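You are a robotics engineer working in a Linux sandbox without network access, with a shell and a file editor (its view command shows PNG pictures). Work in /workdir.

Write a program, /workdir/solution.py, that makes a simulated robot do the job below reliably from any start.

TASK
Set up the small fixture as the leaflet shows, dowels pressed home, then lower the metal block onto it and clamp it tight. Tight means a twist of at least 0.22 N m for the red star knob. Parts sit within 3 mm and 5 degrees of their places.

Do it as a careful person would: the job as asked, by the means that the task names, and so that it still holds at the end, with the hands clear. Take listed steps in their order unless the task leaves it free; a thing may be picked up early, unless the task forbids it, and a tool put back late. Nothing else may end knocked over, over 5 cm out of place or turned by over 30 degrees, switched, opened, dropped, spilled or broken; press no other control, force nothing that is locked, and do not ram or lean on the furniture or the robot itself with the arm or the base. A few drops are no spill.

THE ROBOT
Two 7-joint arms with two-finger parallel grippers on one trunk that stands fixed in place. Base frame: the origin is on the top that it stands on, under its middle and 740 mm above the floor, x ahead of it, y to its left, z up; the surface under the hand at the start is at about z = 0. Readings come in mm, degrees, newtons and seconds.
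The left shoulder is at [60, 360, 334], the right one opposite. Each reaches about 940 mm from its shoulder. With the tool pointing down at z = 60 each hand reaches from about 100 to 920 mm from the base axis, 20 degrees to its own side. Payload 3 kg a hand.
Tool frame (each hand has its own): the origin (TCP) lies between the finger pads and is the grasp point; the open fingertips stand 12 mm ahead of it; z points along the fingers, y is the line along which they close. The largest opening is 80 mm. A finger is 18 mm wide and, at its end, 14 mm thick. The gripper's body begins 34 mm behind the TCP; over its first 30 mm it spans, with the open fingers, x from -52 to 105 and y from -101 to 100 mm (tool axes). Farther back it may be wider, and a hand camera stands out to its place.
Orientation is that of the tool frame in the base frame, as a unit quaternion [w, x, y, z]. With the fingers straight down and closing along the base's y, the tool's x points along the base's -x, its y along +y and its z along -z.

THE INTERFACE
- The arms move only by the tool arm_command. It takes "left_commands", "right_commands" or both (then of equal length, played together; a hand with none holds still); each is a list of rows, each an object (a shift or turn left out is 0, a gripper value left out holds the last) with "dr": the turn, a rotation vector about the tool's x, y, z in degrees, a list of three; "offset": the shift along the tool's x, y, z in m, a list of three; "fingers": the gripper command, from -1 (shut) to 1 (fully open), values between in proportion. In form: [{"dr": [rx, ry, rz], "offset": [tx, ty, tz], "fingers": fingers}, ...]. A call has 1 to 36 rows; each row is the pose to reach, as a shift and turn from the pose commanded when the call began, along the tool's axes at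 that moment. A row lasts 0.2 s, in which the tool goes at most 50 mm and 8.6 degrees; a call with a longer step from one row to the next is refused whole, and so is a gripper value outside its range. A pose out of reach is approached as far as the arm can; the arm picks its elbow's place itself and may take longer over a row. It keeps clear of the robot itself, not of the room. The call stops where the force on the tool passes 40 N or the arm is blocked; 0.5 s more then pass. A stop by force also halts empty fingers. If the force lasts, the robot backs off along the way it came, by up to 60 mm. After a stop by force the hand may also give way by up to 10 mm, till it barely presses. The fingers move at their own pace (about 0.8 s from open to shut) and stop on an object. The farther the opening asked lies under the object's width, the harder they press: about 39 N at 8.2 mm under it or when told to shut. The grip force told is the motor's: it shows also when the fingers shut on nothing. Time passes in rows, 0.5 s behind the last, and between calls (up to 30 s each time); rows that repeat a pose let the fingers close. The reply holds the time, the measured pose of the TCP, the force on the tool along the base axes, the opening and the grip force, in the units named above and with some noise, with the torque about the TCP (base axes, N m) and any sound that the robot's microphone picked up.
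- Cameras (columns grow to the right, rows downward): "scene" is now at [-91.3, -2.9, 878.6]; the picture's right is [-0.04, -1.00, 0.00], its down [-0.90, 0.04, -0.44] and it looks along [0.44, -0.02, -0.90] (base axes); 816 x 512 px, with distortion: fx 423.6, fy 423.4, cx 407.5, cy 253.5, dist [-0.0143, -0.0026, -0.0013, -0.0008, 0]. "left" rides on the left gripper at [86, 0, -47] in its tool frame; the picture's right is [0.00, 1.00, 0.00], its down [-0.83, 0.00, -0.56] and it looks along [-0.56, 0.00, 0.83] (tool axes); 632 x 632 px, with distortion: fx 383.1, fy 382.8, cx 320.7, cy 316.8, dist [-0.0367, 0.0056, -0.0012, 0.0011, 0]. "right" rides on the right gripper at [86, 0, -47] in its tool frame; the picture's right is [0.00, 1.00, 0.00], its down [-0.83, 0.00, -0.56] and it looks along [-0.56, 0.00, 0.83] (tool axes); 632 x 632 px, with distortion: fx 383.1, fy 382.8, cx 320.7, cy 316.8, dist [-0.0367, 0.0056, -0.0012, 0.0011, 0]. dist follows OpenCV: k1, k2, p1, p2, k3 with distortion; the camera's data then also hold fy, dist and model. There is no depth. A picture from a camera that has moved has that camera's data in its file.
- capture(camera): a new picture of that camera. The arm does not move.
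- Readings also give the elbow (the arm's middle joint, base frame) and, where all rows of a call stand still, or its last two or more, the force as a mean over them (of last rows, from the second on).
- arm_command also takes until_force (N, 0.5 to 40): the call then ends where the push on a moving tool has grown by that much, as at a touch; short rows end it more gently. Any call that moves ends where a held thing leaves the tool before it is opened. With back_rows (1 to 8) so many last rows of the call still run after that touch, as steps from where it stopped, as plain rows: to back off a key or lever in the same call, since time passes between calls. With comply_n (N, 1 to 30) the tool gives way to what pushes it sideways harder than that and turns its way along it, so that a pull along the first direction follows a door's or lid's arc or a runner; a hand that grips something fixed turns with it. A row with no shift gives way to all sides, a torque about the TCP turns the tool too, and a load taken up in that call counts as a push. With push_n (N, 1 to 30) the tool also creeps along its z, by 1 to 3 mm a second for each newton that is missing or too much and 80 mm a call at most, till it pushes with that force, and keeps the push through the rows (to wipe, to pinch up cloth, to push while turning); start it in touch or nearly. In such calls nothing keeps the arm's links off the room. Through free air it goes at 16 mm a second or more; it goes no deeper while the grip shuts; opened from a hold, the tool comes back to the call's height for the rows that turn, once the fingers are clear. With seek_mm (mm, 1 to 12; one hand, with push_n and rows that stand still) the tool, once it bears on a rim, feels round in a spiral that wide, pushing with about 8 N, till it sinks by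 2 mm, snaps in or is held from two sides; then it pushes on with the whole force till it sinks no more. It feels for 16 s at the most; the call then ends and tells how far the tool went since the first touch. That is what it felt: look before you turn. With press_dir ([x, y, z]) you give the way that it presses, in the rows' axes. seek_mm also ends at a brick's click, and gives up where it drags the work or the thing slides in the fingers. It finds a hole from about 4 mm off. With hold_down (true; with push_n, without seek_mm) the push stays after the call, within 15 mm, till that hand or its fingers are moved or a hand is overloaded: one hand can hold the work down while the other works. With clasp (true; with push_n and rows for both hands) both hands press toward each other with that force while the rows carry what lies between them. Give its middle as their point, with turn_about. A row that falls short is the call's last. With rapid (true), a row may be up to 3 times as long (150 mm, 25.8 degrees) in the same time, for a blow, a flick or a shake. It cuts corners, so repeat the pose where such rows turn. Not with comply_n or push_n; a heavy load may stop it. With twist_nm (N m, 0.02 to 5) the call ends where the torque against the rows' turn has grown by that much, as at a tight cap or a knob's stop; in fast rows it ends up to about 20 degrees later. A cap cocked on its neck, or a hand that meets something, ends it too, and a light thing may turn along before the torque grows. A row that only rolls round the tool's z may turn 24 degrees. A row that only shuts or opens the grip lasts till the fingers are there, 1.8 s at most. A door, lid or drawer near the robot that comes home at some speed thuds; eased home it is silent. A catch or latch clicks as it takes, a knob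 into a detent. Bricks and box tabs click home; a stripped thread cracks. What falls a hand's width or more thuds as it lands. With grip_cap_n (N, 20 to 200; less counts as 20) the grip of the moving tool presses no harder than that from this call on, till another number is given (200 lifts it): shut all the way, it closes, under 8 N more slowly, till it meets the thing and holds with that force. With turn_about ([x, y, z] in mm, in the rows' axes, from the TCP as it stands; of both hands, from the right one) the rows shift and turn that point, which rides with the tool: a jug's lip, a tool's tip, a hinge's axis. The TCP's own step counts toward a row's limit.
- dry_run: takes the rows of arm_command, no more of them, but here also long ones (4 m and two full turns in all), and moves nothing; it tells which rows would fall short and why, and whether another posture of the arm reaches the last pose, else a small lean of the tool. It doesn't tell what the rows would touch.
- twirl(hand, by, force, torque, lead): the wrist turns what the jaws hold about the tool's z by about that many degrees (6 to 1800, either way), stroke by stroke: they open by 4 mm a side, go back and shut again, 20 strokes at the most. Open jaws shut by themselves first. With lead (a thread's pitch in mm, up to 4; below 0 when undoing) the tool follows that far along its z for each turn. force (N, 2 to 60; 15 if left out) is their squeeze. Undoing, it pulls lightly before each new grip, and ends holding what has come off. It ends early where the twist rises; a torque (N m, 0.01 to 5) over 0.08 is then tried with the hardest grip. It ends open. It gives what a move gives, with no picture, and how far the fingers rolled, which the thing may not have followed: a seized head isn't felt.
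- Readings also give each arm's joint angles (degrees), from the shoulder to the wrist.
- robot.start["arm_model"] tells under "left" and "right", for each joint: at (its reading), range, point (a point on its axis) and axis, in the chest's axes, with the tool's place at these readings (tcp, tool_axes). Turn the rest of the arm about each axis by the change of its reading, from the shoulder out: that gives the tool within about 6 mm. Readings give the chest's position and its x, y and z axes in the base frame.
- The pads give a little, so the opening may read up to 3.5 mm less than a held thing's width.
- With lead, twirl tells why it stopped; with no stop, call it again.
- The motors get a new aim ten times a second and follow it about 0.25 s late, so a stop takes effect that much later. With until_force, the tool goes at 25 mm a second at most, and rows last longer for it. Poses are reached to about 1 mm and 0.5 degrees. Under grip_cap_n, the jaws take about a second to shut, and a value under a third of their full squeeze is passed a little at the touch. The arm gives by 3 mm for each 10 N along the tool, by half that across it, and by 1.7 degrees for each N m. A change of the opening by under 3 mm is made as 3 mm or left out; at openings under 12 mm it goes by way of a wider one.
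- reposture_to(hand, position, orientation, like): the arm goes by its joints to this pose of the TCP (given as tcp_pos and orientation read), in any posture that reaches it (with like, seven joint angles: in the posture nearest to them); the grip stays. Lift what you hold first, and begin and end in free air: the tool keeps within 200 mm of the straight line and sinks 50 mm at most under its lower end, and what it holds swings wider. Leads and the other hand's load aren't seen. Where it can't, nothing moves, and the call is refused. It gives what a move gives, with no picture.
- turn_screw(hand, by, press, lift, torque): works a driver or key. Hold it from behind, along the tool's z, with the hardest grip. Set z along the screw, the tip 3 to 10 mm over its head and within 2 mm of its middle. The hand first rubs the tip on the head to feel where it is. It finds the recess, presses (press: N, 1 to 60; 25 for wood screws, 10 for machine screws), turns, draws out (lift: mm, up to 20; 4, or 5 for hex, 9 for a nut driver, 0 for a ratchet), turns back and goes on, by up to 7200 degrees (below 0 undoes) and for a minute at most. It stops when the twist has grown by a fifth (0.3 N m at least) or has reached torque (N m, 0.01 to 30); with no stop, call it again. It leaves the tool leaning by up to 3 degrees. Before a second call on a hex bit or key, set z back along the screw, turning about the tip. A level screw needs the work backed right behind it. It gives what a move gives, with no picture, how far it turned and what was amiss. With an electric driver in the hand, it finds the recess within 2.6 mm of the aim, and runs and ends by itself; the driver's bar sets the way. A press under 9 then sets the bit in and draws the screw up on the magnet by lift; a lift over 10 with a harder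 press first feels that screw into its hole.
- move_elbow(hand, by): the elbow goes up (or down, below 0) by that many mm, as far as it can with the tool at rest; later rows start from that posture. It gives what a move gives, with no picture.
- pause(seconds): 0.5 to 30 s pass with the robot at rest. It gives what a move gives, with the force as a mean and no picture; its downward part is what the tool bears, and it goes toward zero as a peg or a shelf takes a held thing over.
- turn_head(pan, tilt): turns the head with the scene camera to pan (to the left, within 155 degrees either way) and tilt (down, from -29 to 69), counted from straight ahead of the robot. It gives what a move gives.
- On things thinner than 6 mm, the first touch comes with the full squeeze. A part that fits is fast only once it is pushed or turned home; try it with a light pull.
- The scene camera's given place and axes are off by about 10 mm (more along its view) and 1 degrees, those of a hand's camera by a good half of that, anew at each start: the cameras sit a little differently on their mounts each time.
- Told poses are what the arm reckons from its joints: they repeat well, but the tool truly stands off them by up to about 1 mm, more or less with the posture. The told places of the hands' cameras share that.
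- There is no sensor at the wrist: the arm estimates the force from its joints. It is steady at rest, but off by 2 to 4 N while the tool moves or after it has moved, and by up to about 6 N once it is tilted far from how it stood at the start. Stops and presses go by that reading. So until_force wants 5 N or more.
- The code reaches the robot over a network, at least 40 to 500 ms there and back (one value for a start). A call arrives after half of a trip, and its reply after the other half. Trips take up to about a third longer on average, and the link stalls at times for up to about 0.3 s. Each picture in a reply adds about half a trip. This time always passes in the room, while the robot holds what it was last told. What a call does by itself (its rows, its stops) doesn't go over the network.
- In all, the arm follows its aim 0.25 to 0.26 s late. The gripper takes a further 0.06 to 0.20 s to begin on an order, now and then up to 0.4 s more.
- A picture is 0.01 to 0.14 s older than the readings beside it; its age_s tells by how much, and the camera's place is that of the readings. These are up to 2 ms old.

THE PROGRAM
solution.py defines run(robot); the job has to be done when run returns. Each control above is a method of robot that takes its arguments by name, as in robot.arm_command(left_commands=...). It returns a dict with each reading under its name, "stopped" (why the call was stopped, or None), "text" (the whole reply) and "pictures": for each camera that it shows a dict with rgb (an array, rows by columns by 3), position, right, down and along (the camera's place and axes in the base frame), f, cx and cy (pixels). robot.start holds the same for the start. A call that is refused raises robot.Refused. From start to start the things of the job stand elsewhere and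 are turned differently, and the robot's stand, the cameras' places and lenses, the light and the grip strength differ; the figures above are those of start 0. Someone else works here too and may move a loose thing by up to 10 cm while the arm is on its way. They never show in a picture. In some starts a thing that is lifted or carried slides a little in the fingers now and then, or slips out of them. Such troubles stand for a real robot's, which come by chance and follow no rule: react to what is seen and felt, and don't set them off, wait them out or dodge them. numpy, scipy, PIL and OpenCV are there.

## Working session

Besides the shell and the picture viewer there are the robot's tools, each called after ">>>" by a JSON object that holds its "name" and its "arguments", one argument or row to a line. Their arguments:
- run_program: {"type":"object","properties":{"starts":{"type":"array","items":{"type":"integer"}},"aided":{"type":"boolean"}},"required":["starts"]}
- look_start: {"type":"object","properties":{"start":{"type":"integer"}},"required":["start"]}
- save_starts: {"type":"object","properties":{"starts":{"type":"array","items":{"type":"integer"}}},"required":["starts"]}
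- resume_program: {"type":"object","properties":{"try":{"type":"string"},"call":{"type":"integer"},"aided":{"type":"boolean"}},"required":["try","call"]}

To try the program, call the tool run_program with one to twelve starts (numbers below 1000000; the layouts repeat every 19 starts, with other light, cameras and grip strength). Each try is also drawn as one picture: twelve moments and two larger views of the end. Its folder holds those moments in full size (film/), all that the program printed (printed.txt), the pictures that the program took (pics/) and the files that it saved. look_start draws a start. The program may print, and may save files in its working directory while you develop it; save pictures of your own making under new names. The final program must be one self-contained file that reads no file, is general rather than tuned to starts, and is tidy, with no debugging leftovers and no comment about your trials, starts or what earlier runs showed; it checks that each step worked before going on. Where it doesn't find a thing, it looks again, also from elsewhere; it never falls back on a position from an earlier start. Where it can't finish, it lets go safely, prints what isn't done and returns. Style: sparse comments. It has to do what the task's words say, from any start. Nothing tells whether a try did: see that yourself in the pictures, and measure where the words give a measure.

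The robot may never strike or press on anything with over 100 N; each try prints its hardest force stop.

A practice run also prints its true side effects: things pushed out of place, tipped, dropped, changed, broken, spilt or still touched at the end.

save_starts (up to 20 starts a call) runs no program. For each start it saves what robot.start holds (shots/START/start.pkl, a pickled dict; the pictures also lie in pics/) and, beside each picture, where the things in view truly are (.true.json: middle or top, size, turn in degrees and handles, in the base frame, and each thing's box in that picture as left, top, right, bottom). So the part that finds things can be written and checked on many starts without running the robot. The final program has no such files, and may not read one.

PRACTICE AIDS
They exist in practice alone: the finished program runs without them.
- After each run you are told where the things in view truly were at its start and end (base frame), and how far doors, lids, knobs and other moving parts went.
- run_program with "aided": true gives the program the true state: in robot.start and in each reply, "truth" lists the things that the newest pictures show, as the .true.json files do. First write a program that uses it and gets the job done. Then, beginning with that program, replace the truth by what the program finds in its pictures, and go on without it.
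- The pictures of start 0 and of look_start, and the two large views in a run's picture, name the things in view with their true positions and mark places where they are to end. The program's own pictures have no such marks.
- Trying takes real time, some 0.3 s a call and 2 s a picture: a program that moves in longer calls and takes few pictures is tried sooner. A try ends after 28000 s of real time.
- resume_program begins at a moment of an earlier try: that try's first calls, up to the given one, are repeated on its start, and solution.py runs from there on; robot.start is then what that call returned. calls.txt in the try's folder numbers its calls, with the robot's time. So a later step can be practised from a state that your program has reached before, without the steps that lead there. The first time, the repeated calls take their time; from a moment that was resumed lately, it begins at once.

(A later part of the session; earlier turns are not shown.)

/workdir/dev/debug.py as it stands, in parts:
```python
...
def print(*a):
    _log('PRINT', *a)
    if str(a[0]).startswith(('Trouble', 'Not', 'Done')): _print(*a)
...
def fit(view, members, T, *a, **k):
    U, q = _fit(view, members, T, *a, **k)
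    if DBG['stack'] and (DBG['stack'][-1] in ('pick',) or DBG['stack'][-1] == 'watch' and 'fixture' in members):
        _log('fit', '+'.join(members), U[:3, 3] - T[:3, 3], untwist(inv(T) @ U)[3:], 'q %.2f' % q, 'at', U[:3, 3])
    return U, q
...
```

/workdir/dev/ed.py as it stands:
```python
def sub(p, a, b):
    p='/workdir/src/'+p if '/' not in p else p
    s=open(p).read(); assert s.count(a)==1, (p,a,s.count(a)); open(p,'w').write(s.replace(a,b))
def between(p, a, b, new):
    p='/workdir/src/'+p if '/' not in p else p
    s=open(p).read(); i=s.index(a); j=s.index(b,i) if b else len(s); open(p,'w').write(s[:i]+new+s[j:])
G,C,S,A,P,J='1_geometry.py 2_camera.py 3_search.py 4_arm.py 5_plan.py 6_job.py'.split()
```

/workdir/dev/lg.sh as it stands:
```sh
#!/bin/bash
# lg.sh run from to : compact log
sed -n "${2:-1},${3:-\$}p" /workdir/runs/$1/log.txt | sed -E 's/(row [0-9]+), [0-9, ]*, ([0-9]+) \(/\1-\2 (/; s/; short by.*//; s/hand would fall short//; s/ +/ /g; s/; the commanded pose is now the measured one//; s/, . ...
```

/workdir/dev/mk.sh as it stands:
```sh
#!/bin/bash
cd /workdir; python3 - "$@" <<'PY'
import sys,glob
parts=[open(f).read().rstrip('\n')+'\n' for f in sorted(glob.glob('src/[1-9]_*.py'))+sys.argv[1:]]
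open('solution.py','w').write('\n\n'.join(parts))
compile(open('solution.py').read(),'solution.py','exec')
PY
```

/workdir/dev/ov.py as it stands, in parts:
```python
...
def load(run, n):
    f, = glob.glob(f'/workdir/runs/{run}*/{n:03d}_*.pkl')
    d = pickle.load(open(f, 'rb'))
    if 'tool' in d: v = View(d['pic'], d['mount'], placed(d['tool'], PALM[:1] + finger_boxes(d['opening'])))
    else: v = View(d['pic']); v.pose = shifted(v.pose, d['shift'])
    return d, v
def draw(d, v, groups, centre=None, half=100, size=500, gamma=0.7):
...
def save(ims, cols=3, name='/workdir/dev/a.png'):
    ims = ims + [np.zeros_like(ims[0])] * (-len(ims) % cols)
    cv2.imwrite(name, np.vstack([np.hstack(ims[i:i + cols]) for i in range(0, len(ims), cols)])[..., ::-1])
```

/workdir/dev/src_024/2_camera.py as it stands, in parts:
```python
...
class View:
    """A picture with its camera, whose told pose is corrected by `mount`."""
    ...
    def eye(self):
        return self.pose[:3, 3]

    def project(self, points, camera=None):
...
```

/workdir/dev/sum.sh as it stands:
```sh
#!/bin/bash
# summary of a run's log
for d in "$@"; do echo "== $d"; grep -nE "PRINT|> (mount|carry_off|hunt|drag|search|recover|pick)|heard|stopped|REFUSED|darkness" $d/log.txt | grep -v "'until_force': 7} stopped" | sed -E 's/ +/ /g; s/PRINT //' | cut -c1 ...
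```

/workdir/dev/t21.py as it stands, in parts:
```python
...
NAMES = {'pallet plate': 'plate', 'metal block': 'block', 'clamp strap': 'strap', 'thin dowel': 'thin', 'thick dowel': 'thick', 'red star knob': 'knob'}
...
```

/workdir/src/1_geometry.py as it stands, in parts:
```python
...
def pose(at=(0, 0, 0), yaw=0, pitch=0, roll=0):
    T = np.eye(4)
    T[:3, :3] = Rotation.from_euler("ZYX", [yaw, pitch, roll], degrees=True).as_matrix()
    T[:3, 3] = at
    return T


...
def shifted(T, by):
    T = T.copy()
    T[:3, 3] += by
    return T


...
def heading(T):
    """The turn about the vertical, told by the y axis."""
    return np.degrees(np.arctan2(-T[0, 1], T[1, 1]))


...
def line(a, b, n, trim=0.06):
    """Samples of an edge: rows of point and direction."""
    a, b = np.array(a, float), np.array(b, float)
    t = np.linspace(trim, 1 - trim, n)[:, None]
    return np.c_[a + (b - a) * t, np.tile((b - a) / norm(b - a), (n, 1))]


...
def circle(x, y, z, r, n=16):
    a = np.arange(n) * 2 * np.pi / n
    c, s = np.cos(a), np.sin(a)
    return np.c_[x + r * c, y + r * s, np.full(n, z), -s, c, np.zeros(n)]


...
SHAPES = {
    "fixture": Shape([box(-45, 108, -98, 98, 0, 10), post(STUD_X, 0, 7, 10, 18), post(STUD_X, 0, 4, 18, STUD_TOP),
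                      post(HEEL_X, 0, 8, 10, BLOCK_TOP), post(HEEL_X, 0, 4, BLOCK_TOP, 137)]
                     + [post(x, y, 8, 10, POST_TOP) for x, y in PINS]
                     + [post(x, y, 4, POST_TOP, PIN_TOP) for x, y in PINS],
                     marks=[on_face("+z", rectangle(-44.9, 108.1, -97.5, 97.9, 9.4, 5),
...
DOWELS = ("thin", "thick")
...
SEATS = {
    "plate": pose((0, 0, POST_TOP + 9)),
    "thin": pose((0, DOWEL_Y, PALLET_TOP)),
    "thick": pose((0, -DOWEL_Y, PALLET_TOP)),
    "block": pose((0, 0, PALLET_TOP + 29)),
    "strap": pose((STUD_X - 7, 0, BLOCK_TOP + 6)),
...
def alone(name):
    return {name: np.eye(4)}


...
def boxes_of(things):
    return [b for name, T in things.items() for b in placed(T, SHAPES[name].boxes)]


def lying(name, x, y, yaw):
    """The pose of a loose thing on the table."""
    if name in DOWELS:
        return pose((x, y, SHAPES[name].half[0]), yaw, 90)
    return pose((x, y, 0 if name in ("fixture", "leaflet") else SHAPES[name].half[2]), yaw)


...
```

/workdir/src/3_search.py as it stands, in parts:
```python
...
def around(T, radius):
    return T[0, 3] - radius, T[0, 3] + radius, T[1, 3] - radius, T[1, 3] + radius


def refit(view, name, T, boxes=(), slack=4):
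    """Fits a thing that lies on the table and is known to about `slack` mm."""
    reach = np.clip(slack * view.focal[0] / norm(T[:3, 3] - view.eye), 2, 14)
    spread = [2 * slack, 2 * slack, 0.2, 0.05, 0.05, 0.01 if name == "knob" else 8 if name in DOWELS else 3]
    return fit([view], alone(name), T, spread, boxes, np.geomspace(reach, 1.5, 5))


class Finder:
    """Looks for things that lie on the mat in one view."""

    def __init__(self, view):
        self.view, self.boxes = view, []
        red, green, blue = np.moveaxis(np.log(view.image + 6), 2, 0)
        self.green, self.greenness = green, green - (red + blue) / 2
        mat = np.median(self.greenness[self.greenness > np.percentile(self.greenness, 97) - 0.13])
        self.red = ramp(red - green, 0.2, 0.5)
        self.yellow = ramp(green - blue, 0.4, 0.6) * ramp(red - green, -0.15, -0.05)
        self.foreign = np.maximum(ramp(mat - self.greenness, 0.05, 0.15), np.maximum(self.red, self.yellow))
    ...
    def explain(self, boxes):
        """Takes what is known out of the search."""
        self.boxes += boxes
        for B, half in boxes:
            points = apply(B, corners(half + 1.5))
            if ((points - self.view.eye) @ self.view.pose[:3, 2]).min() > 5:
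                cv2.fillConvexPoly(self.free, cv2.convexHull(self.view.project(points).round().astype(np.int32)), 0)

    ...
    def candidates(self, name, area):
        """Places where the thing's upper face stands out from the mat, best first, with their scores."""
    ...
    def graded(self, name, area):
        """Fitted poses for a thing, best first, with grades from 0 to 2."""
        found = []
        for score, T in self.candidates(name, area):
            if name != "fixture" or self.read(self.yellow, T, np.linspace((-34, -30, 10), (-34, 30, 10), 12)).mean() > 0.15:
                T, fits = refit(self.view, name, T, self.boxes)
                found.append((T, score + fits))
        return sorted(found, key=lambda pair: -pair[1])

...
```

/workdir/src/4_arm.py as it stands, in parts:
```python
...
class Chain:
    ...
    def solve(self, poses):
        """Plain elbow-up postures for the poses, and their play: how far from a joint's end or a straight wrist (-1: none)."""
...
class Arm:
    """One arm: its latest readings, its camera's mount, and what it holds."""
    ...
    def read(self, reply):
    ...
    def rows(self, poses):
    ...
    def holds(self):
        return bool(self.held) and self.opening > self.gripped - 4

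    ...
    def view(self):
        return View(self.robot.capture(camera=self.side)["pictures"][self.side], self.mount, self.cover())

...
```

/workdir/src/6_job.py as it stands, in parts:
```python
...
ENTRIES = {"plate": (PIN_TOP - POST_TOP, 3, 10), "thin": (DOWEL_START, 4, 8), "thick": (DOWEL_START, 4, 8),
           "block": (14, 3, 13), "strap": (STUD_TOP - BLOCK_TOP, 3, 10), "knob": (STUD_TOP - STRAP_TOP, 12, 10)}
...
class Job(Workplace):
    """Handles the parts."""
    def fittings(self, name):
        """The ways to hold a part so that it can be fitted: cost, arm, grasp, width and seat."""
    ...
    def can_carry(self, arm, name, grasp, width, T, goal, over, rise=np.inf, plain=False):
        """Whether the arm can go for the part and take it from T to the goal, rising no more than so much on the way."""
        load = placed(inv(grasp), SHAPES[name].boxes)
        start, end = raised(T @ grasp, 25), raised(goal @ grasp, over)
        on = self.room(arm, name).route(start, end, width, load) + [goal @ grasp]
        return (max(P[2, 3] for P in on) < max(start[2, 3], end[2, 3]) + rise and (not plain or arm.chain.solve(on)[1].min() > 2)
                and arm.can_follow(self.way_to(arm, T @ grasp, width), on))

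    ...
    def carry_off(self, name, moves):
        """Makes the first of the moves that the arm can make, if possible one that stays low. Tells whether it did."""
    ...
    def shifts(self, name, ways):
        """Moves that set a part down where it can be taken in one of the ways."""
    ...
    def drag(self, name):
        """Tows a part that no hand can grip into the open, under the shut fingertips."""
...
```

```bash
cd /workdir && cat dev/ov.py; W=170 dev/lg.sh 025_start17 372 394; W=130 dev/sum.sh runs/025_start8 | grep -A32 "mount block" | head -60
```

```text
import sys, pickle, glob
sys.path.insert(0, '/workdir/dev')
import numpy as np, cv2
G = {}
exec('\n'.join(open(f).read() for f in sorted(glob.glob('/workdir/src/[1-9]_*.py'))), G)
globals().update({k: v for k, v in G.items() if not k.startswith('__')})
np.set_printoptions(suppress=True, precision=2, linewidth=200)
def load(run, n):
    f, = glob.glob(f'/workdir/runs/{run}*/{n:03d}_*.pkl')
    d = pickle.load(open(f, 'rb'))
    if 'tool' in d: v = View(d['pic'], d['mount'], placed(d['tool'], PALM[:1] + finger_boxes(d['opening'])))
    else: v = View(d['pic']); v.pose = shifted(v.pose, d['shift'])
    return d, v
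def draw(d, v, groups, centre=None, half=100, size=500, gamma=0.7):
    img = (255 * (d['pic']['rgb'] / 255.) ** gamma).astype(np.uint8)
    c = np.array(img.shape[1::-1]) / 2 if centre is None else v.project(centre)
    s = size / (2 * half)
    M = np.array([[s, 0, size / 2 - s * c[0]], [0, s, size / 2 - s * c[1]]])
    out = cv2.warpAffine(img, M, (size, size), flags=cv2.INTER_CUBIC)
    for members, T, col in groups:
        e = visible_edges(v, members, T, [])
        for p in v.project(apply(T, e[:, :3])) @ M[:, :2].T + M[:, 2]:
            cv2.circle(out, tuple(np.round(p).astype(int)), 1, col, -1)
    return out
def save(ims, cols=3, name='/workdir/dev/a.png'):
    ims = ims + [np.zeros_like(ims[0])] * (-len(ims) % cols)
    cv2.imwrite(name, np.vstack([np.hstack(ims[i:i + cols]) for i in range(0, len(ims), cols)])[..., ::-1])
> mount block
> bring block
> inspect block
#320 t545 move_e l [324.8 -81.8 123.2] f [ 1.5 -1.1 0.9] o 0.0 q [ 23 18 34 134 -19 32 -48] {'by': 400} left hand out of reach, approached as far as the arm can: row 1
#322 t553 l [464.6 503.4 359.7] f [ 1.7 -0.2 -0.1] o 0.0 q [-20 -22 0 138 0 64 -42] 
#323 t555 l [428.4 617.9 400.1] f [ 2.2 -0.3 0. ] o 0.0 q [-28 -20 -6 129 -2 70 -33] 
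pic 052 scene #324 ([207.0, -205.0, 29.0], 65.0, 0)
= []
#326 t557 r [ 428.8 -617.7 400. ] f [1.9 1.3 1.3] o 79.9 q [-35 -20 0 129 0 70 -35] 
#328 t564 r [ 379.1 -271.1 213.8] f [1.5 2.4 1.4] o 79.9 q [ 12 -20 -2 157 14 57 -146] 
#329 t567 r [ 302.5 -189. 143. ] f [0.4 1.8 2.3] o 79.9 q [ 25 -9 6 159 12 53 -168] 
pic 053 right #330 ([207.0, -205.0, 29.0], 65.0, 0)
<[ 195.2 -226.4 29.1] y-25.7>
> pick right block <[ 195.2 -226.4 29.1] y-25.7>
#333 t569 r [ 302.5 -189. 142.9] f [0.4 1.8 2.3] o 72.0 q [ 25 -9 6 159 12 53 -168] 
#335 t575 r [ 203.6 -209.7 96.4] f [0.1 0.5 1.2] o 72.0 q [-11 -4 64 164 -5 57 -8] 
pic 054 right #336 ([207.0, -205.0, 29.0], 65.0, 0)
fit block [ 1.2 -0.7 0.2] [0. 0. 0.1] q 0.40 at [ 196.5 -227.1 29.3]
#337 t577 r [ 204.7 -211.5 68.2] f [2.4 0.9 1.3] o 72.0 q [-14 11 61 162 -24 55 7] {'until_force': 10} 
#338 t579 r [ 203.6 -210.7 51.4] f [0.7 0.3 1.8] o 72.0 q [-10 17 55 161 -31 54 12] {'until_force': 10} 
#339 t580 r [ 204.5 -209.8 47.7] f [0.7 1.7 2.6] o 72.0 q [ -9 18 53 161 -32 54 13] {'until_force': 10} stopped in row 3 (right hand): TOUCH
PRINT Trouble: the fingers met something beside the block
330: > mount block
343: > pick right block <[ 230.2 -287.5 28.9] y-30.4>
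361: watch 0.49
368: #319 t630 arm_co r [324.6 -38.5 127.5] f [-0.3 -1.1 -5.7] o 55.9 q [ 44 18 15 128 -25 74 -14] {'until_force': 13} stopped in 
369: short 14.1
373: watch 0.89
380: #325 t641 arm_co r [324.1 -44. 126.7] f [ 0.2 0.1 -5.3] o 55.9 q [ 43 18 15 129 -25 72 -14] {'until_force': 13} stopped in ro
381: short 12.8
382: #326 t655 arm_co r [324.2 -37.1 120.9] f [ 1.3 -1. -6. ] o 55.9 q [ 44 21 16 126 -26 76 -14] {'push_n': 8, 'seek_mm': 4, 'pre
383: #327 t656 arm_co r [324.6 -37.6 121.1] f [ 0.5 -0.2 -4.9] o 55.9 q [ 44 20 16 126 -26 75 -14] {'until_force': 13} stopped in 
384: short 7.2
386: #329 t675 arm_co r [324.3 -36.8 120.7] f [ 0.3 -1.4 -4. ] o 55.9 q [ 43 20 16 127 -26 74 -14] {'until_force': 13} stopped in 
387: short 6.8
391: watch 0.83
398: #335 t685 arm_co r [324.7 -44.3 126.5] f [-0.6 -0.4 -4.6] o 55.9 q [ 40 14 17 134 -24 65 -16] {'until_force': 13} stopped in 
399: short 12.6
400: #336 t700 arm_co r [325.8 -37.6 121.5] f [ 1.7 1.2 -6.1] o 55.9 q [ 40 16 17 131 -24 66 -15] {'push_n': 8, 'seek_mm': 4, 'pre
401: #337 t702 arm_co r [325.6 -37.3 121.2] f [ 0.1 0.7 -6.3] o 55.9 q [ 40 16 17 131 -24 66 -15] {'until_force': 13} stopped in r
402: short 7.3
404: #339 t720 arm_co r [324.7 -35.6 120.8] f [-0.2 -2.1 -4.3] o 55.9 q [ 40 16 18 131 -24 66 -15] {'until_force': 13} stopped in 
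405: short 6.9
407: Trouble: the block does not go home
408: > recover block
415: watch 0.68
416: #347 t741 arm_co r [ 232. -282. 46.5] f [-1. 0.4 -6.3] o 55.9 q [-43 -42 108 172 61 46 -62] {'until_force': 8} stopped in row
420: > mount block
431: > hunt block [ 230.4 -287.2 29.5] list
445: best False <[ 229.1 -286.4 28.7] y149.5> [ -0.4 -0.2 100. ] q 0.72
459: > pick right block <[ 220.7 -302. 29. ] y-30.3>
474: #400 t857 arm_co r [ 297. -115.3 161.3] f [ 0.6 -0.1 -0.1] o 19.0 q [ 89 4 -34 142 -14 72 -16] stopped in row 14 (right hand)
475: Trouble: the right arm was stopped on its way: stopped in row 14 (right hand): the held thing left the tool; the commanded po
476: > recover block
480: > mount block
490: > hunt block [ 280.7 -220.1 29. ] list
500: best False <[ 281.9 -222.5 52.1] y77.5> [ 0.8 -100. 0.3] q 0.71
501: best True <[ 281.9 -222.5 52.2] y77.1> [ 0.8 -100. 0.2] q 0.70
504: > carry_off block takewhile
510: > carry_off block _tee
524: > pick left block <[ 281.9 -222.5 52.1] y77.5>
541: watch 0.58
542: #466 t1041 arm_co l [ 240.4 -280.6 80.3] f [ 0.2 1.9 -7.2] o 58.1 q [ 58 39 16 107 0 27 -51] {'until_force': 8} stopped in ro
555: > hunt block [ 239.3 -280.8 52.8] list
562: best False <[ 241.9 -281. 51.9] y2.3> [ -0.3 -100. -0.2] q 0.81
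565: > carry_off block takewhile
566: > pick right block <[ 241.9 -281. 51.9] y2.3>
584: watch 0.63
585: #504 t1127 arm_co r [ 277.5 -439.6 51. ] f [ 2.4 0.5 -7.3] o 55.9 q [ -11 12 -11 157 10 52 -181] {'until_force': 8} stopped i
596: > hunt block [ 683. -385.6 29. ] list
601: > hunt block [ 283.9 -426.7 10. ] list
609: best False <[ 280. -439.8 28.8] y59.4> [ 0.7 -0.2 100. ] q 0.85
623: > carry_off block generator
625: > pick right block <[ 280.4 -439.4 29.1] y59.4>
641: #559 t1222 arm_co r [ 480.2 -400.5 46.2] f [-0.8 -0.2 -6.1] o 55.9 q [ -14 19 15 147 -102 39 -24] {'until_force': 8} stopped 
656: > pick right block <[ 482.9 -401.9 28.9] y-150.0>
676: watch 0.91
684: short 0.4
691: check block [-0.1 0.3 0.1] 0.1 0.89
692: > mount strap
706: > pick right strap <[ 391.6 -306.3 6. ] y44.1>
725: watch 0.79
```

```bash
cd /workdir && ls runs/025_start8/*inspect* runs/024_start18/*inspect* | tr '\n' ' '; grep -n -B12 "pick right block" runs/025_start8/log.txt | grep "pic "| head -2;  grep -n -B12 "pick right block" runs/024_start18/log.txt | grep "pic "; cat > dev/t34.py <<'E'
from ov import *
from t21 import NAMES
ims=[]
for a in sys.argv[1:]:
    run,n=a.split(':'); d,v=load(run,int(n))
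    t=[t for t in d['truth'] if NAMES.get(t['name'])=='block'][0]
    Tt=lying('block',*t['centre'][:2],t['yaw']+90)
    f=Finder(v); f.explain(boxes_of({m:d['fixture']@s for m,s in d['members'].items()}))
    T0=d['things']['block']; print(run,'prior',T0[:3,3],'true',Tt[:3,3])
    print(' cands',[(round(s,2),T[:2,3],round(heading(T))) for s,T in f.candidates('block',around(T0,25))])
    G_=f.graded('block',around(T0,25)); print(' graded',[(T[:2,3],round(g,2)) for T,g in G_],'true fit',refit(v,'block',Tt,f.boxes)[1])
    ims.append(draw(d,v,[(alone('block'),G_[0][0],(255,255,0))],Tt[:3,3],190,400))
    c=v.project(Tt[:3,3]); s=400/380; M=np.array([[s,0,200-s*c[0]],[0,s,200-s*c[1]]])
    ims.append(np.dstack([cv2.warpAffine((f.foreign*255).astype(np.uint8),M,(400,400))]*3))
save(ims,4)
E
```

```text
runs/024_start18/011_l_inspect.pkl runs/024_start18/017_r_inspect.pkl runs/024_start18/021_r_inspect.pkl runs/024_start18/027_l_inspect.pkl runs/024_start18/035_l_inspect.pkl runs/024_start18/041_r_inspect.pkl runs/024_start18/048_r_inspect.pkl runs/024_start18/054_l_inspect.pkl runs/025_start8/011_l_inspect.pkl runs/025_start8/026_r_inspect.pkl runs/025_start8/032_l_inspect.pkl runs/025_start8/038_r_inspect.pkl runs/025_start8/044_r_inspect.pkl runs/025_start8/056_r_inspect.pkl runs/025_start8/079_r_inspect.pkl runs/025_start8/083_r_inspect.pkl runs/025_start8/089_r_inspect.pkl runs/025_start8/095_r_inspect.pkl 336-     pic 043 scene #294 ([237.0, -273.0, 29.0], 59.0, 0)
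341-    pic 044 right #300 ([237.0, -273.0, 29.0], 59.0, 0)
318-     pic 040 scene #286 ([301.0, -301.0, 29.0], -138.0, 0)
323-    pic 041 right #292 ([301.0, -301.0, 29.0], -138.0, 0)
```

```bash
cd /workdir && python3 dev/t34.py 025_start17:53 025_start8:44 024_start18:41 025_start8:56
```

```text
025_start17 prior [ 206.3  -204.94   29.  ] true [ 207. -205.   29.]
 cands [(np.float64(0.97), array([ 196.3 , -226.94]), 151)]
 graded [(array([ 195.24, -226.42]), np.float64(1.47))] true fit 0.9448275862068966
025_start8 prior [ 233.55 -269.98   29.  ] true [ 237. -273.   29.]
 cands [(np.float64(0.98), array([ 232.55, -288.98]), 151)]
 graded [(array([ 230.24, -287.47]), np.float64(1.41))] true fit 0.9661016949152542
024_start18 prior [ 307.11 -298.12   29.  ] true [ 301. -301.   29.]
 cands [(np.float64(0.96), array([ 285.11, -314.12]), 128)]
 graded [(array([ 285.22, -315.08]), np.float64(1.44))] true fit 0.9548611111111112
025_start8 prior [ 229.11 -286.42   28.69] true [ 229. -287.   29.]
 cands [(np.float64(0.97), array([ 222.11, -302.42]), 151)]
 graded [(array([ 220.74, -302.05]), np.float64(1.42))] true fit 0.9488054607508533
```

View /workdir/dev/a.png

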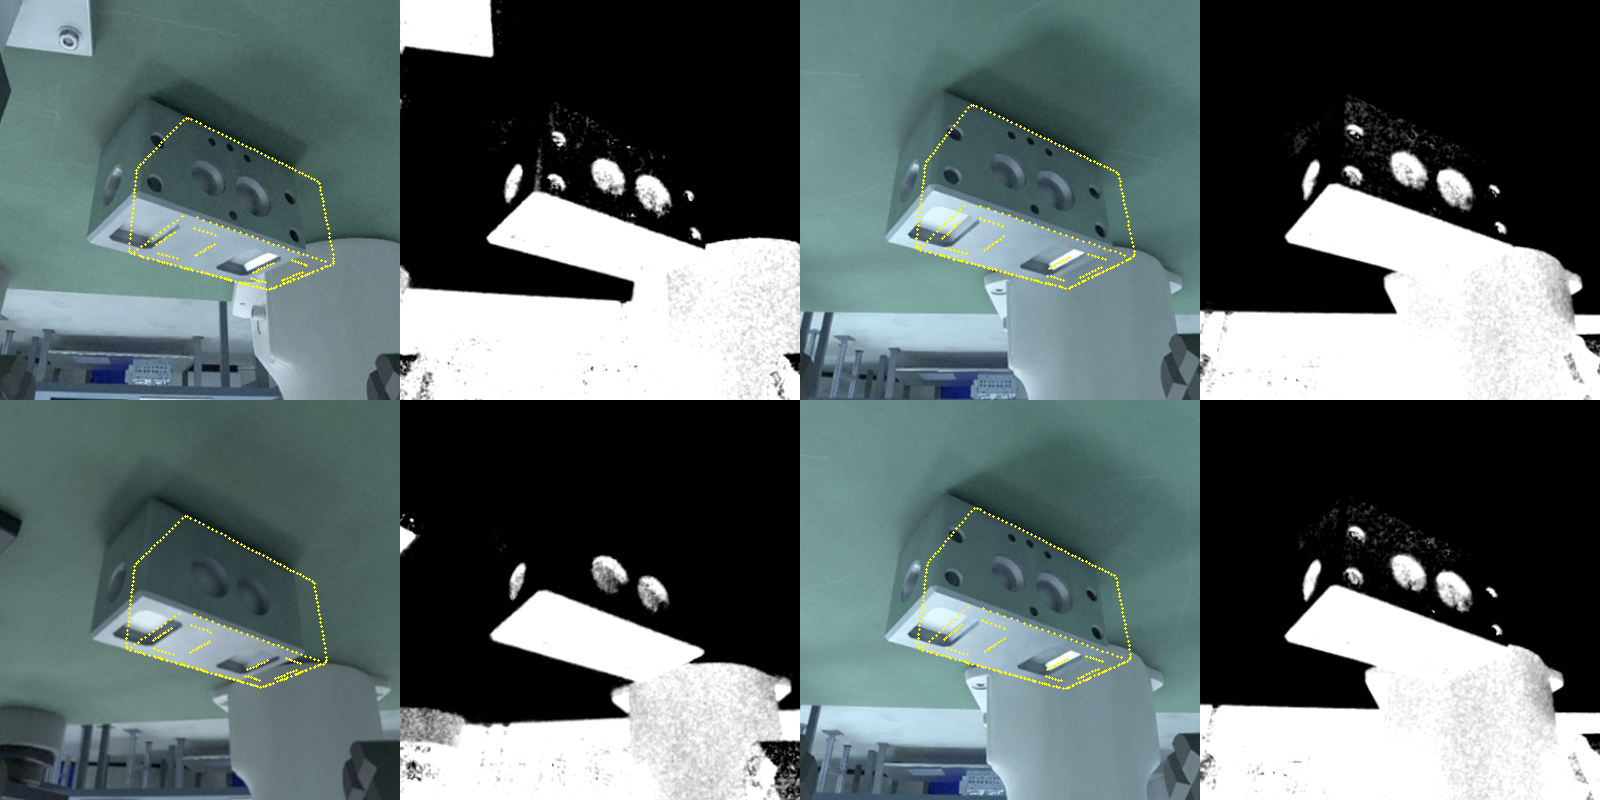

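```bash
cd /workdir && PYTHONPATH=dev python3 - <<'E'
from ed import *
between(S, "def refit(view, name, T", "class Finder:", '''def refit(view, name, T, boxes=(), slack=4):
    """Fits a thing that lies on the table and is known to about `slack` mm."""
    reach = np.clip(slack * view.focal[0] / norm(T[:3, 3] - view.eye), 2, 14)
    spread = [2 * slack, 2 * slack, 0.2, 0.05, 0.05, 0.01 if name == "knob" else 8 if name in DOWELS else 3]
    return fit([view], alone(name), T, spread, boxes, np.geomspace(reach, 1.5, 5))


def refit_along(view, name, T, boxes):
    """Fits a thing whose long sides are surer than its ends."""
    best = T, fits = refit(view, name, T, boxes)
    if fits < 0.75 and name in ("plate", "block", "strap"):
        long = np.eye(3)[SHAPES[name].half.argmax()]
        best = max((refit(view, name, T @ pose(long * by), boxes) for by in (-27, -18, -9, 9, 18, 27)), key=lambda pair: pair[1])
    return best if best[1] > fits + 0.15 else (T, fits)


''')
sub(S, "                T, fits = refit(self.view, name, T, self.boxes)\n", "                T, fits = refit_along(self.view, name, T, self.boxes)\n")
E
python3 dev/t34.py 025_start17:53 025_start8:44 024_start18:41 025_start8:56 | grep graded
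cat > dev/bench.py <<'E'
# offline planner benchmark: bench.py srcdir [starts...]
import pickle,glob,re,sys,time,json
import numpy as np
exec(''.join(open(f).read()+'\n' for f in sorted(glob.glob(sys.argv[1]+'/[1-9]_*.py'))))
np.set_printoptions(suppress=True,precision=0,linewidth=200)
NAMES={'pallet plate':'plate','metal block':'block','clamp strap':'strap','thin dowel':'thin','thick dowel':'thick','red star knob':'knob','leaflet':'leaflet','dowel holder':'holder'}
class R:
    class Refused(Exception): pass
    def dry_run(s,**k): return {'text':''}
def layout(s):
    "things as the program saw them in some earlier run"
    best={}
    for f in sorted(glob.glob(f'runs/02*_start{s}/state_plate*')+glob.glob(f'runs/018_start{s}/state_plate*')):
        st=pickle.load(open(f,'rb'))
        if len(st['things'])>=len(best) and int(f.split('_')[-1][:-3])<70: best=st['things']
    th={}
    for c in ['right','left','scene']:
        for t in json.load(open(f'shots/{s}/pics/000_{c}.true.json'))['things']: th[NAMES.get(t['name'])]=t
    things=dict(best)
    if 'holder' in th: things['fixture']=pose((th['holder']['centre'][0]-90,th['holder']['centre'][1]-220,0))
    for n,t in th.items():
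        if n and n!='leaflet': things[n]=lying(n,*t['centre'][:2],t['yaw']+(0 if n in ('thin','thick') else 90))
    if 'leaflet' not in things and 'leaflet' in th: things['leaflet']=pose((*th['leaflet']['centre'][:2],0),th['leaflet']['yaw']+90)@pose((-76,0,0))
    return things
def job(s):
    r=R(); r.start=pickle.load(open(f'shots/{s}/start.pkl','rb')); j=Job(r); j.things=layout(s)
    for a in j.arms: a.fixture=j.things['fixture']; a.pose=a.home; a.joints=a.chain.solve([a.home])[0][0]; a.opening=80
    return j
class Got(Exception): pass
def plan(j,name):
    ways=j.fittings(name); out=[]
    for _ in range(4):
        for c,T,arm,grasp,width,seat in j.holds(name,j.things[name],ways):
            if j.can_carry(arm,name,grasp,width,T,arm.fixture@seat,ENTRIES[name][0]+25,plain=True):
                q=arm.chain.solve([T@grasp,arm.fixture@seat@grasp])[0]
                return out+[f'{arm.side[0]}{c:.0f}'+(f'(q6 {q[:,5].min():.0f})' if q[:,5].min()<15 else '')]
        got={}
        j.pick=lambda arm,n,T,g,w: got.update(arm=arm,T=T,g=g)
        j.put_down=lambda arm,goal: got.update(goal=goal)
        if j.carry_off(name,j.shifts(name,ways)):
            P=got['goal']@inv(got['g']); out.append(f"shift{got['arm'].side[0]}{norm(P[:2,3]-got['T'][:2,3]):.0f}"); j.things[name]=P
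        else:
            j.travel=lambda arm,T: None
            for a in j.arms: a.set_opening=lambda o: None; a.follow=lambda *a,**k: True
            p=j.things[name][:2,3].copy()
            try: j.drag(name); out.append(f'DRAG{norm(j.things[name][:2,3]-p):.0f}')
            except Trouble: return out+['NONE']
    return out+['GIVEUP']
if __name__=='__main__':
    for s in map(int,sys.argv[2:] or range(19)):
        j=job(s); t0=time.time(); line=[]
        for name in ('plate','thin','thick','block','strap','knob'):
            if name in j.things: line.append(name+':'+'>'.join(plan(j,name))); del j.things[name]
            j.members[name]=SEATS[name]
        print(s,' '.join(line),f'{time.time()-t0:.0f}s',flush=True)
E
export OMP_NUM_THREADS=1 OPENBLAS_NUM_THREADS=1; (timeout 570 python3 dev/bench.py dev/src_024 > dev/b_old.txt 2>&1 & timeout 570 python3 dev/bench.py src > dev/b_new.txt 2>&1; wait); cat dev/b_old.txt; echo; cat dev/b_new.txt
```

```text
 graded [(array([ 205.98, -204.75]), np.float64(1.92))] true fit 0.9448275862068966
 graded [(array([ 238.34, -273.3 ]), np.float64(1.94))] true fit 0.9661016949152542
 graded [(array([ 301.4 , -301.57]), np.float64(1.92))] true fit 0.9548611111111112
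 graded [(array([ 229.67, -286.67]), np.float64(1.92))] true fit 0.9488054607508533
0 plate:r12 thin:r7 thick:r6 block:l10 strap:DRAG100>l8(q6 7) knob:r14(q6 -5) 59s
1 plate:r10 thin:r6 thick:l7 block:r9 strap:r5(q6 -1) knob:DRAG70>r3 26s
2 plate:l11 thin:l9 thick:shiftr66>l6 block:r7 strap:l12 knob:r4(q6 1) 16s
3 plate:l8(q6 -12) thin:l7 thick:l11(q6 -28) block:r8 strap:l15 12s
4 plate:l12 thin:r9 thick:l6 block:l11 strap:r8 knob:shiftl143>l4 43s
5 plate:r9 thin:shiftr113>l5 thick:r6 block:r9 strap:r5(q6 2) knob:r4(q6 8) 16s
6 plate:r12 thin:r11 thick:DRAG70>shiftl456>l6 block:l10 strap:r7 knob:l5 74s
7 plate:r11 thin:l5 thick:l7 block:l10(q6 12) strap:r6 knob:l7 15s
8 plate:r12 thin:l5 thick:r6 block:l11 strap:r6 knob:r6(q6 10) 13s
9 plate:r9 thin:DRAG40>r8 thick:l10 block:r12 strap:r4(q6 4) knob:l6 51s
10 plate:r10 thin:r12(q6 2) thick:l9 block:r12 strap:l5 knob:r4(q6 7) 19s
11 plate:l11 thin:NONE thick:l6(q6 -8) block:shiftr434>r6 strap:r7(q6 13) knob:r3 49s
12 plate:r12(q6 -0) thin:l11(q6 2) thick:r15 block:r9 strap:l9 knob:shiftr195>r5(q6 4) 21s
13 plate:r11(q6 8) thin:r6 thick:DRAG40>shiftr258>l8 block:shiftr179>r7 strap:l9 56s
14 plate:r10 thin:DRAG40>shiftr196>l5 thick:r7 block:l8(q6 14) strap:l8 knob:shiftl313>r3(q6 8) 62s

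0 plate:r13 thin:r7 thick:r6 block:l10 strap:DRAG100>r8 knob:r14(q6 -5) 56s
1 plate:r10 thin:r5 thick:r7 block:r8 strap:r6 knob:DRAG70>r4 26s
2 plate:l11 thin:l9 thick:shiftr66>l5 block:r7 strap:l13 knob:l5 16s
3 plate:r8 thin:r7 thick:l14(q6 -30) block:r8 strap:l15 14s
4 plate:l12 thin:r8 thick:l6 block:l11 strap:r9 knob:shiftl143>l5 47s
5 plate:r9 thin:shiftl113>r4 thick:l6 block:r9 strap:r6 knob:r7(q6 10) 18s
6 plate:r13 thin:shiftr38>r5 thick:DRAG40>shiftl313>l6 block:l10 strap:r7 knob:l5 87s
7 plate:r12 thin:l6 thick:l7 block:l11(q6 14) strap:r6 knob:l7 14s
8 plate:r13 thin:l5 thick:r6 block:l15(q6 10) strap:r5 knob:r8(q6 12) 13s
9 plate:r9 thin:DRAG40>r8 thick:l10 block:r11 strap:r5 knob:l7 52s
10 plate:r11 thin:l8 thick:l8 block:r12 strap:l5 knob:l6 19s
11 plate:l11 thin:NONE thick:r8 block:shiftr434>l7 strap:r9(q6 12) knob:r5 48s
12 plate:r14(q6 12) thin:shiftl232>l5 thick:r16 block:r9 strap:l9 knob:DRAG40>DRAG40>DRAG40>r11(q6 -1) 155s
```

```bash
cd /workdir && n=$(grep -n "mount knob" runs/025_start1/log.txt | head -1 | cut -d: -f1); W=170 dev/lg.sh 025_start1 $n $((n+40)); n=$(grep -n "mount knob" runs/025_start12/log.txt | head -1 | cut -d: -f1);  W=150 dev/sum.sh runs/025_start12 | awk -F: -v n=$n '$1>=n' | cut -c1-130; ls runs/025_start1/*.pkl | tail -45 | head -8; grep -n "mount thin" -A25 runs/020_start11/log.txt | grep -E "pic |> |<" | cut -c1-130
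```

```text
> mount knob
> bring knob
> inspect knob
#265 t544 r [ 457.3 -526.1 369.5] f [ 0.1 -1. 0.3] o 33.6 q [-28 -21 6 134 -1 69 -56] 
#266 t547 r [ 428.4 -617.2 399.6] f [ 0.4 -0.4 0.4] o 33.6 q [-36 -20 1 130 0 70 -35] 
pic 040 scene #267 ([602.0, -300.0, 12.0], 88.0, 0)
= []
#269 t549 r [ 428.4 -617.2 399.6] f [ 0.4 -0.5 0.4] o 79.8 q [-36 -20 1 130 0 70 -35] 
#271 t557 r [ 563. -357.7 124.4] f [ 1.3 -1.2 2.9] o 79.8 q [-31 15 24 139 78 36 42] 
pic 041 right #272 ([602.0, -300.0, 12.0], 88.0, 0)
<[ 601.6 -300.9 11.5] y-2.6>
#274 t565 r [ 428.9 -618.2 399.1] f [ 0.7 -1.8 1.2] o 79.8 q [-36 -19 0 129 0 70 -35] 
> carry_off knob generator
= False
> drag knob
#277 t582 r [ 428.8 -618.5 399. ] f [-0.9 -1.6 0.2] o 0.0 q [-36 -19 0 129 0 70 -35] 
#279 t590 r [ 590.6 -301.1 62.1] f [ 0.4 -1.8 1.7] o 0.0 q [-30 31 27 131 98 36 22] 
#280 t591 r [ 589.9 -301. 62. ] f [ 1.4 -1.5 2.3] o 0.0 q [-30 31 27 131 97 36 23] 
#281 t595 r [ 590.1 -300.6 37.5] f [ 0.3 -1.3 2.8] o 0.0 q [-30 35 26 129 99 36 19] {'until_force': 6} stopped in row 15 (right hand): TOUCH
#282 t601 r [ 586.6 -369.6 21.4] f [-0.4 -0.1 2.8] o 0.0 q [-33 37 21 127 90 40 21] {'push_n': 8} 
#283 t603 r [ 586.8 -370.1 61.3] f [-1.1 -0.3 0.5] o 0.0 q [-34 30 22 131 88 41 26] 
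> inspect knob
#285 t611 r [ 429.7 -618.9 400.6] f [ 1.4 -0.4 1.5] o 0.0 q [-37 -19 2 129 1 70 -35] 
pic 042 scene #286 ([607.0, -298.0, 12.0], 87.0, 0)
= []
#288 t614 r [ 429.7 -618.8 400.6] f [ 1.4 -0.5 1.5] o 79.8 q [-37 -19 2 129 1 70 -35] 
#290 t621 r [ 565.6 -356.1 122.9] f [ 0.2 -0.8 2.1] o 79.8 q [-28 16 20 138 78 37 42] 
pic 043 right #291 ([607.0, -298.0, 12.0], 87.0, 0)
<[ 606.3 -299.5 11.5] y-2.8>
#293 t629 r [ 428.1 -617.4 400. ] f [-0.8 -0.9 0.8] o 79.8 q [-37 -20 2 129 0 70 -35] 
> carry_off knob generator
= False
> drag knob
PRINT Trouble: the knob lies where no hand can get at it
> recover knob
#314 t752 pause r [ 428.1 -617.4 400. ] f [-0.7 -0.7 0.6] o 79.8 q [-37 -20 2 129 0 70 -35] {'seconds': 0.5} 
#315 t753 pause r [ 428.1 -617.4 400. ] f [-0.7 -0.7 0.7] o 79.8 q [-37 -20 2 129 0 70 -35] {'seconds': 0.5} 
> mount knob
> set_right knob
== runs/025_start12
550: > mount knob
560: > search knob
567: > carry_off knob generator
569: > drag knob
572: #509 t1102 arm_co r [ 261. -480.7 37.8] f [-0.7 0.3 0.3] o 0.0 q [-40 24 10 146 -8 66 3] {'until_force': 6} stopped in row 15
587: > carry_off knob generator
589: > drag knob
592: #536 t1178 arm_co r [ 259.6 -479.7 37.7] f [-0.6 1.6 0.4] o 0.0 q [-40 24 10 146 -8 66 3] {'until_force': 6} stopped in row 1
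607: > carry_off knob generator
609: > drag knob
612: #563 t1253 arm_co r [ 257.7 -478.7 37.7] f [ 1. -0.1 -0.3] o 0.0 q [-40 24 10 147 -9 66 3] {'until_force': 6} stopped in row 
627: > carry_off knob generator
629: > drag knob
632: #590 t1329 arm_co r [ 253.9 -477.5 37.9] f [-0.9 1.3 0. ] o 0.0 q [-41 24 11 147 -9 66 3] {'until_force': 6} stopped in row 1
635: Trouble: the knob cannot be taken the right way
636: > recover knob
640: > mount knob
647: > hunt knob [ 279.5 -495.1 11.5] list
657: best False <[ 258.5 -481.2 13.8] y-164.5> [-95.2 29.7 6.7] q 0.51
658: best True <[ 254.2 -485.3 20.9] y121.8> [-59.7 35.9 -71.8] q 0.66
661: > carry_off knob takewhile
663: > pick right knob <[ 254.2 -485.3 20.9] y121.8>
679: watch 0.74
680: #630 t1411 arm_co r [ 360.5 -397.7 29.6] f [ 0.2 -1.1 2.4] o 37.3 q [-65 31 31 149 42 52 16] {'until_force': 8} stopped in ro
692: > hunt knob [ 360. -400. 18.4] list
702: best False <[ 358.9 -393.8 18.8] y-91.1> [-85.6 51.6 0.2] q 0.73
705: > carry_off knob takewhile
706: > pick right knob <[ 358.9 -393.8 18.8] y-91.1>
723: watch 0.46
737: > hunt knob [ 319.8 -399.3 11. ] list
746: best False <[ 323.1 -399.5 12.1] y0.4> [ 2.1 -1.7 100. ] q 0.89
760: > carry_off knob generator
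762: > drag knob
765: #712 t1605 arm_co r [ 335. -399.4 37.9] f [ 1.3 -0.5 0.2] o 0.0 q [-27 27 10 140 9 68 8] {'until_force': 6} stopped in row 15
778: > pick left knob <[ 321.5 -393.8 11.5] y-107.7>
797: watch 0.97
804: #744 t1674 arm_co l [ 336.3 -100.2 161.3] f [ 2.9 -1. 0.1] o 38.3 q [ 39 14 20 130 -8 37 -115] {'until_force': 10} stopped in
805: short 8.1
812: check knob [-0.4 -0.6 -0.3] 0.0 1.0
817: check knob [-0.5 -0.6 2.7] 0.0 1.0
822: #757 t1870 twirl l [336.1 -99.8 156. ] f [ 0.8 0. -2.4] o 58.4 q [ 8 22 51 128 -26 42 -128] {'by': 720, 'force': 20, 'torque'
835: twists [1. 1. 0.] [18. 25. -6. 0. 14. 44. 40. 58.]
841: check knob [-0.6 -0.1 0. ] 0.1 1.0
846: Done: the block is clamped.
runs/025_start1/044_s_survey.pkl
runs/025_start1/045_r_hunt.pkl
runs/025_start1/046_r_hunt.pkl
runs/025_start1/047_s_survey.pkl
runs/025_start1/048_r_inspect.pkl
runs/025_start1/049_s_survey.pkl
runs/025_start1/050_r_hunt.pkl
runs/025_start1/051_r_hunt.pkl
75: > mount thin
76-  > bring thin
77-   > inspect thin
78-    > survey
81-     pic 016 scene #74 ([478.0, -48.0, 6.0], 128.0, 90)
84-    pic 017 right #78 ([478.0, -48.0, 6.0], 128.0, 90)
85-    <[478.7 -49.    6. ] y30.3>
87-   > shift thin list
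88-    > pick left thin <[478.7 -49.    6. ] y30.3>
92-     pic 018 left #87 ([478.0, -48.0, 6.0], 128.0, 90)
97-     pic 019 left #91 ([478.0, -48.0, 6.0], 128.0, 90)
```

```bash
cd /workdir && cat > dev/t35.py <<'E'
from ov import *
import json
ims=[]
for s in (1,11,0,13,6,17):
    st=pickle.load(open(f'shots/{s}/start.pkl','rb')); p=st['pictures']['scene']; v=View(p); im=p['rgb'].copy()
    for x in (600,650,700,750,800):
        for y in range(-700,701,25): cv2.circle(im,tuple(v.project(np.array([x,y,0.])).round().astype(int)),1,(255,0,0) if x%100==0 else (255,255,0),-1)
    cv2.putText(im,str(s),(10,30),0,1,(255,0,255),2); ims.append(im[:330])
save(ims,2)
E
python3 dev/t35.py
```

```text
(no output)
```

View /workdir/dev/a.png

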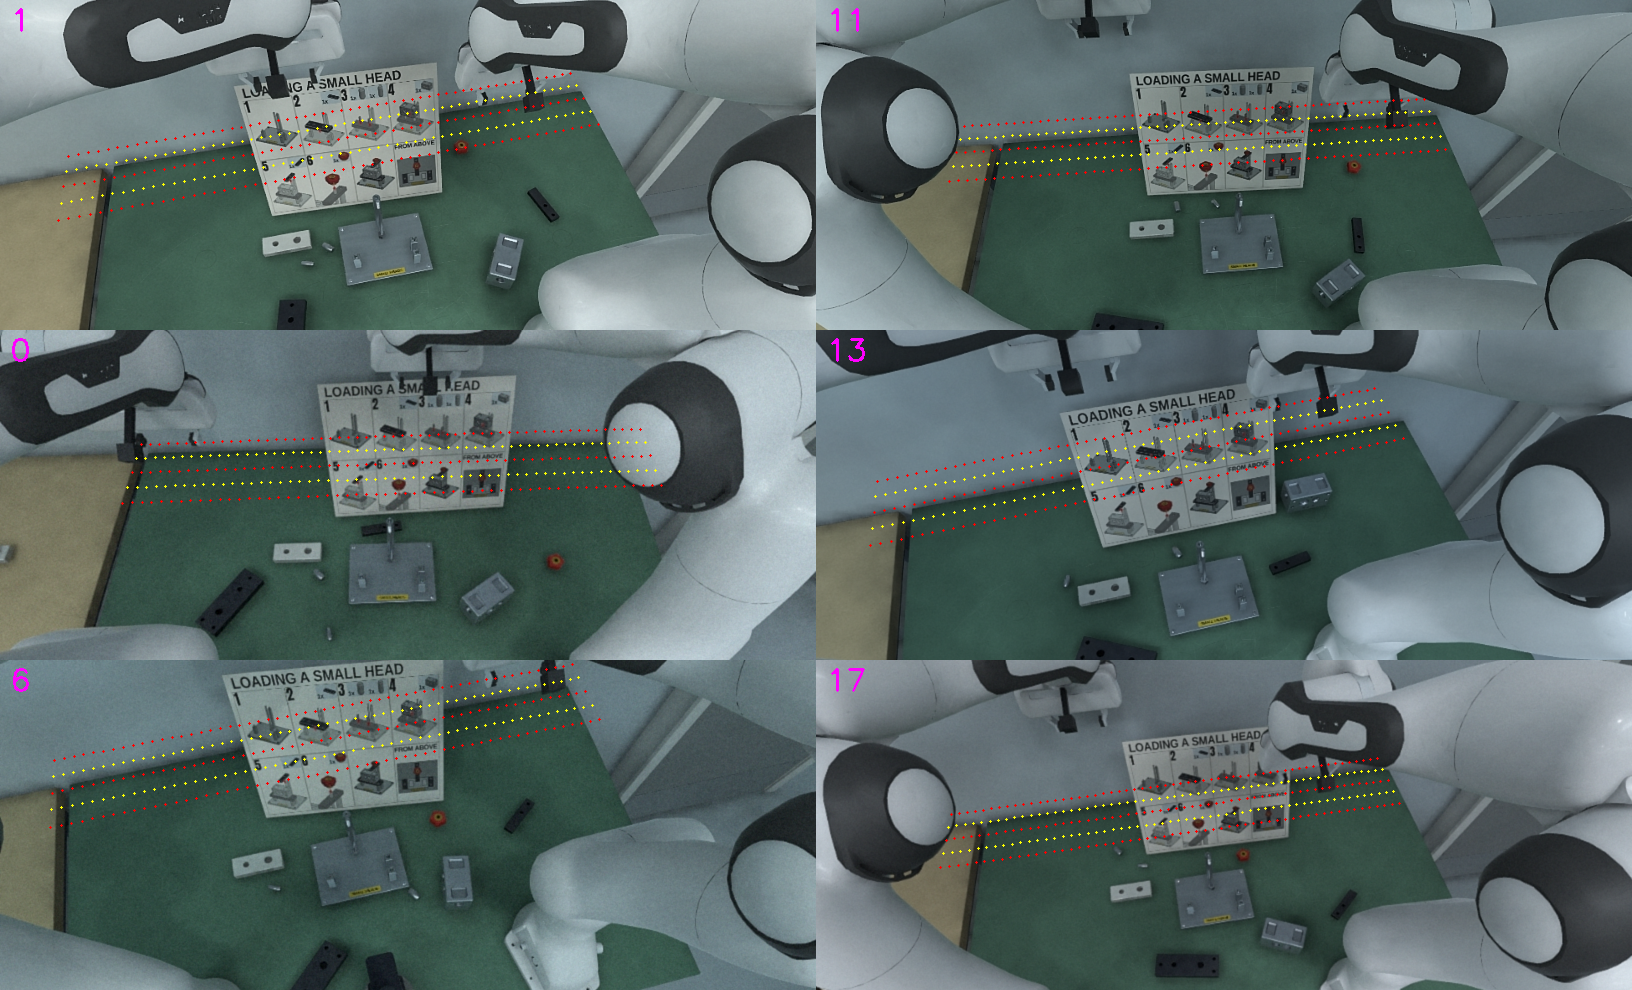

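```bash
cd /workdir && sed -n 163,168p runs/025_start2/calls.txt | cut -c1-150; cat > dev/exp7.py <<'E'
def run(robot):
    np.set_printoptions(suppress=True, precision=0)
    arm = Arm(robot, 'right'); print(arm.pose[:3,3], arm.joints)
    for dz in (0, 30, -15):
        for yaw in range(-180, 180, 30):
            via = shifted(arm.pose, pose(yaw=yaw)[:3,0]*70 + dz*Z)
            r = robot.dry_run(right_commands=arm.rows([shifted(arm.pose,(via-arm.pose)[:3,3]*t) for t in (0.25,0.5,1)]))['text']
            print(dz, yaw, r[:130].replace('\n',' '))
E
dev/mk.sh dev/exp7.py
```

```text
163 341.6 s arm_command
164 343.4 s arm_command
165 346.3 s arm_command
166 347.3 s move_elbow
167 347.8 s dry_run
168 348.2 s dry_run
```

>>> {"name": "resume_program", "arguments": {
  "try": "025_start2",
  "call": 165
}}

```text
start 2: the program ran to its end; ended at 353 s after 36 calls; force stops 0; side effects: none; picture: runs/026_start2/film.png
truly, at the start (base frame, mm): pallet plate middle [245.0, 259.0, 9.0], turned 41.0 degrees; metal block middle [147.0, -57.0, 29.0], turned 180.0 degrees; clamp strap middle [179.0, -253.0, 6.0], turned 63.0 degrees; thin dowel middle [301.0, 420.0, 6.0], turned 106.0 degrees; thick dowel middle [168.0, 54.0, 8.0], turned -172.0 degrees; red star knob middle [405.0, -249.0, 12.0], turned 110.0 degrees; leaflet middle [623.0, -6.0, 133.0], turned -88.0 degrees; dowel holder middle [415.0, 270.0, 8.0], turned -90.0 degrees
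truly, at the end (base frame, mm): pallet plate middle [325.0, 50.0, 59.0], turned -90.0 degrees; metal block middle [147.0, -57.0, 29.0], turned 180.0 degrees; clamp strap middle [179.0, -253.0, 6.0], turned 63.0 degrees; thin dowel middle [325.0, 83.0, 68.0], turned 77.0 degrees; thick dowel middle [281.0, 279.0, 8.0], turned -89.0 degrees; red star knob middle [405.0, -249.0, 12.0], turned 110.0 degrees; dowel holder middle [415.0, 270.0, 8.0], turned -90.0 degrees; leaflet middle [623.0, -6.0, 133.0], turned -88.0 degrees
 degrees; no clear post
0 150 right hand would fall short: row 1, 2, 3 (row 1: the arm would meet the other arm; short by 17.0 mm and 0.0 degrees; no clear post
30 -180 right hand would fall short: row 1, 2, 3 (row 1: the arm would meet the other arm; short by 19.0 mm and 0.0 degrees; no clear post
30 -150 right hand would fall short: row 1, 2, 3 (row 1: the arm would meet the other arm; short by 19.0 mm and 0.0 degrees; no clear post
30 -120 right hand would fall short: row 1, 2, 3 (row 1: the arm would meet the other arm; short by 19.0 mm and 0.0 degrees; another postu
30 -90 every row is in reach
30 -60 every row is in reach
30 -30 every row is in reach
30 0 every row is in reach
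30 30 right hand would fall short: row 3 (row 3: the arm is stretched; short by 20.0 mm and 0.0 degrees; no clear posture reaches the la
30 60 right hand would fall short: row 3 (row 3: the arm is stretched; short by 40.0 mm and 0.0 degrees; no clear posture reaches the la
30 90 right hand would fall short: row 1, 2, 3 (row 1: the arm would meet the other arm; short by 19.0 mm and 0.0 degrees; no clear post
30 120 right hand would fall short: row 1, 2, 3 (row 1: the arm would meet the other arm; short by 19.0 mm and 0.0 degrees; no clear post
30 150 right hand would fall short: row 1, 2, 3 (row 1: the arm would meet the other arm; short by 19.0 mm and 0.0 degrees; no clear post
-15 -180 right hand would fall short: row 1, 2, 3 (row 1: the arm would meet the other arm; short by 18.0 mm and 0.0 degrees; no clear post
-15 -150 right hand would fall short: row 1, 2, 3 (row 1: the arm would meet the other arm; short by 18.0 mm and 0.0 degrees; no clear post
-15 -120 every row is in reach
-15 -90 every row is in reach
-15 -60 every row is in reach
-15 -30 every row is in reach
-15 0 every row is in reach
-15 30 right hand would fall short: row 3 (row 3: the arm is stretched; short by 23.0 mm and 0.0 degrees; no clear posture reaches the la
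-15 60 right hand would fall short: row 3 (row 3: the arm is stretched; short by 35.0 mm and 0.0 degrees; no clear posture reaches the la
-15 90 right hand would fall short: row 1, 2, 3 (row 1: the arm would meet the other arm; short by 18.0 mm and 0.0 degrees; no clear post
-15 120 right hand would fall short: row 1, 2, 3 (row 1: the arm would meet the other arm; short by 18.0 mm and 0.0 degrees; no clear post
-15 150 right hand would fall short: row 1, 2, 3 (row 1: the arm would meet the other arm; short by 18.0 mm and 0.0 degrees; no clear post
```

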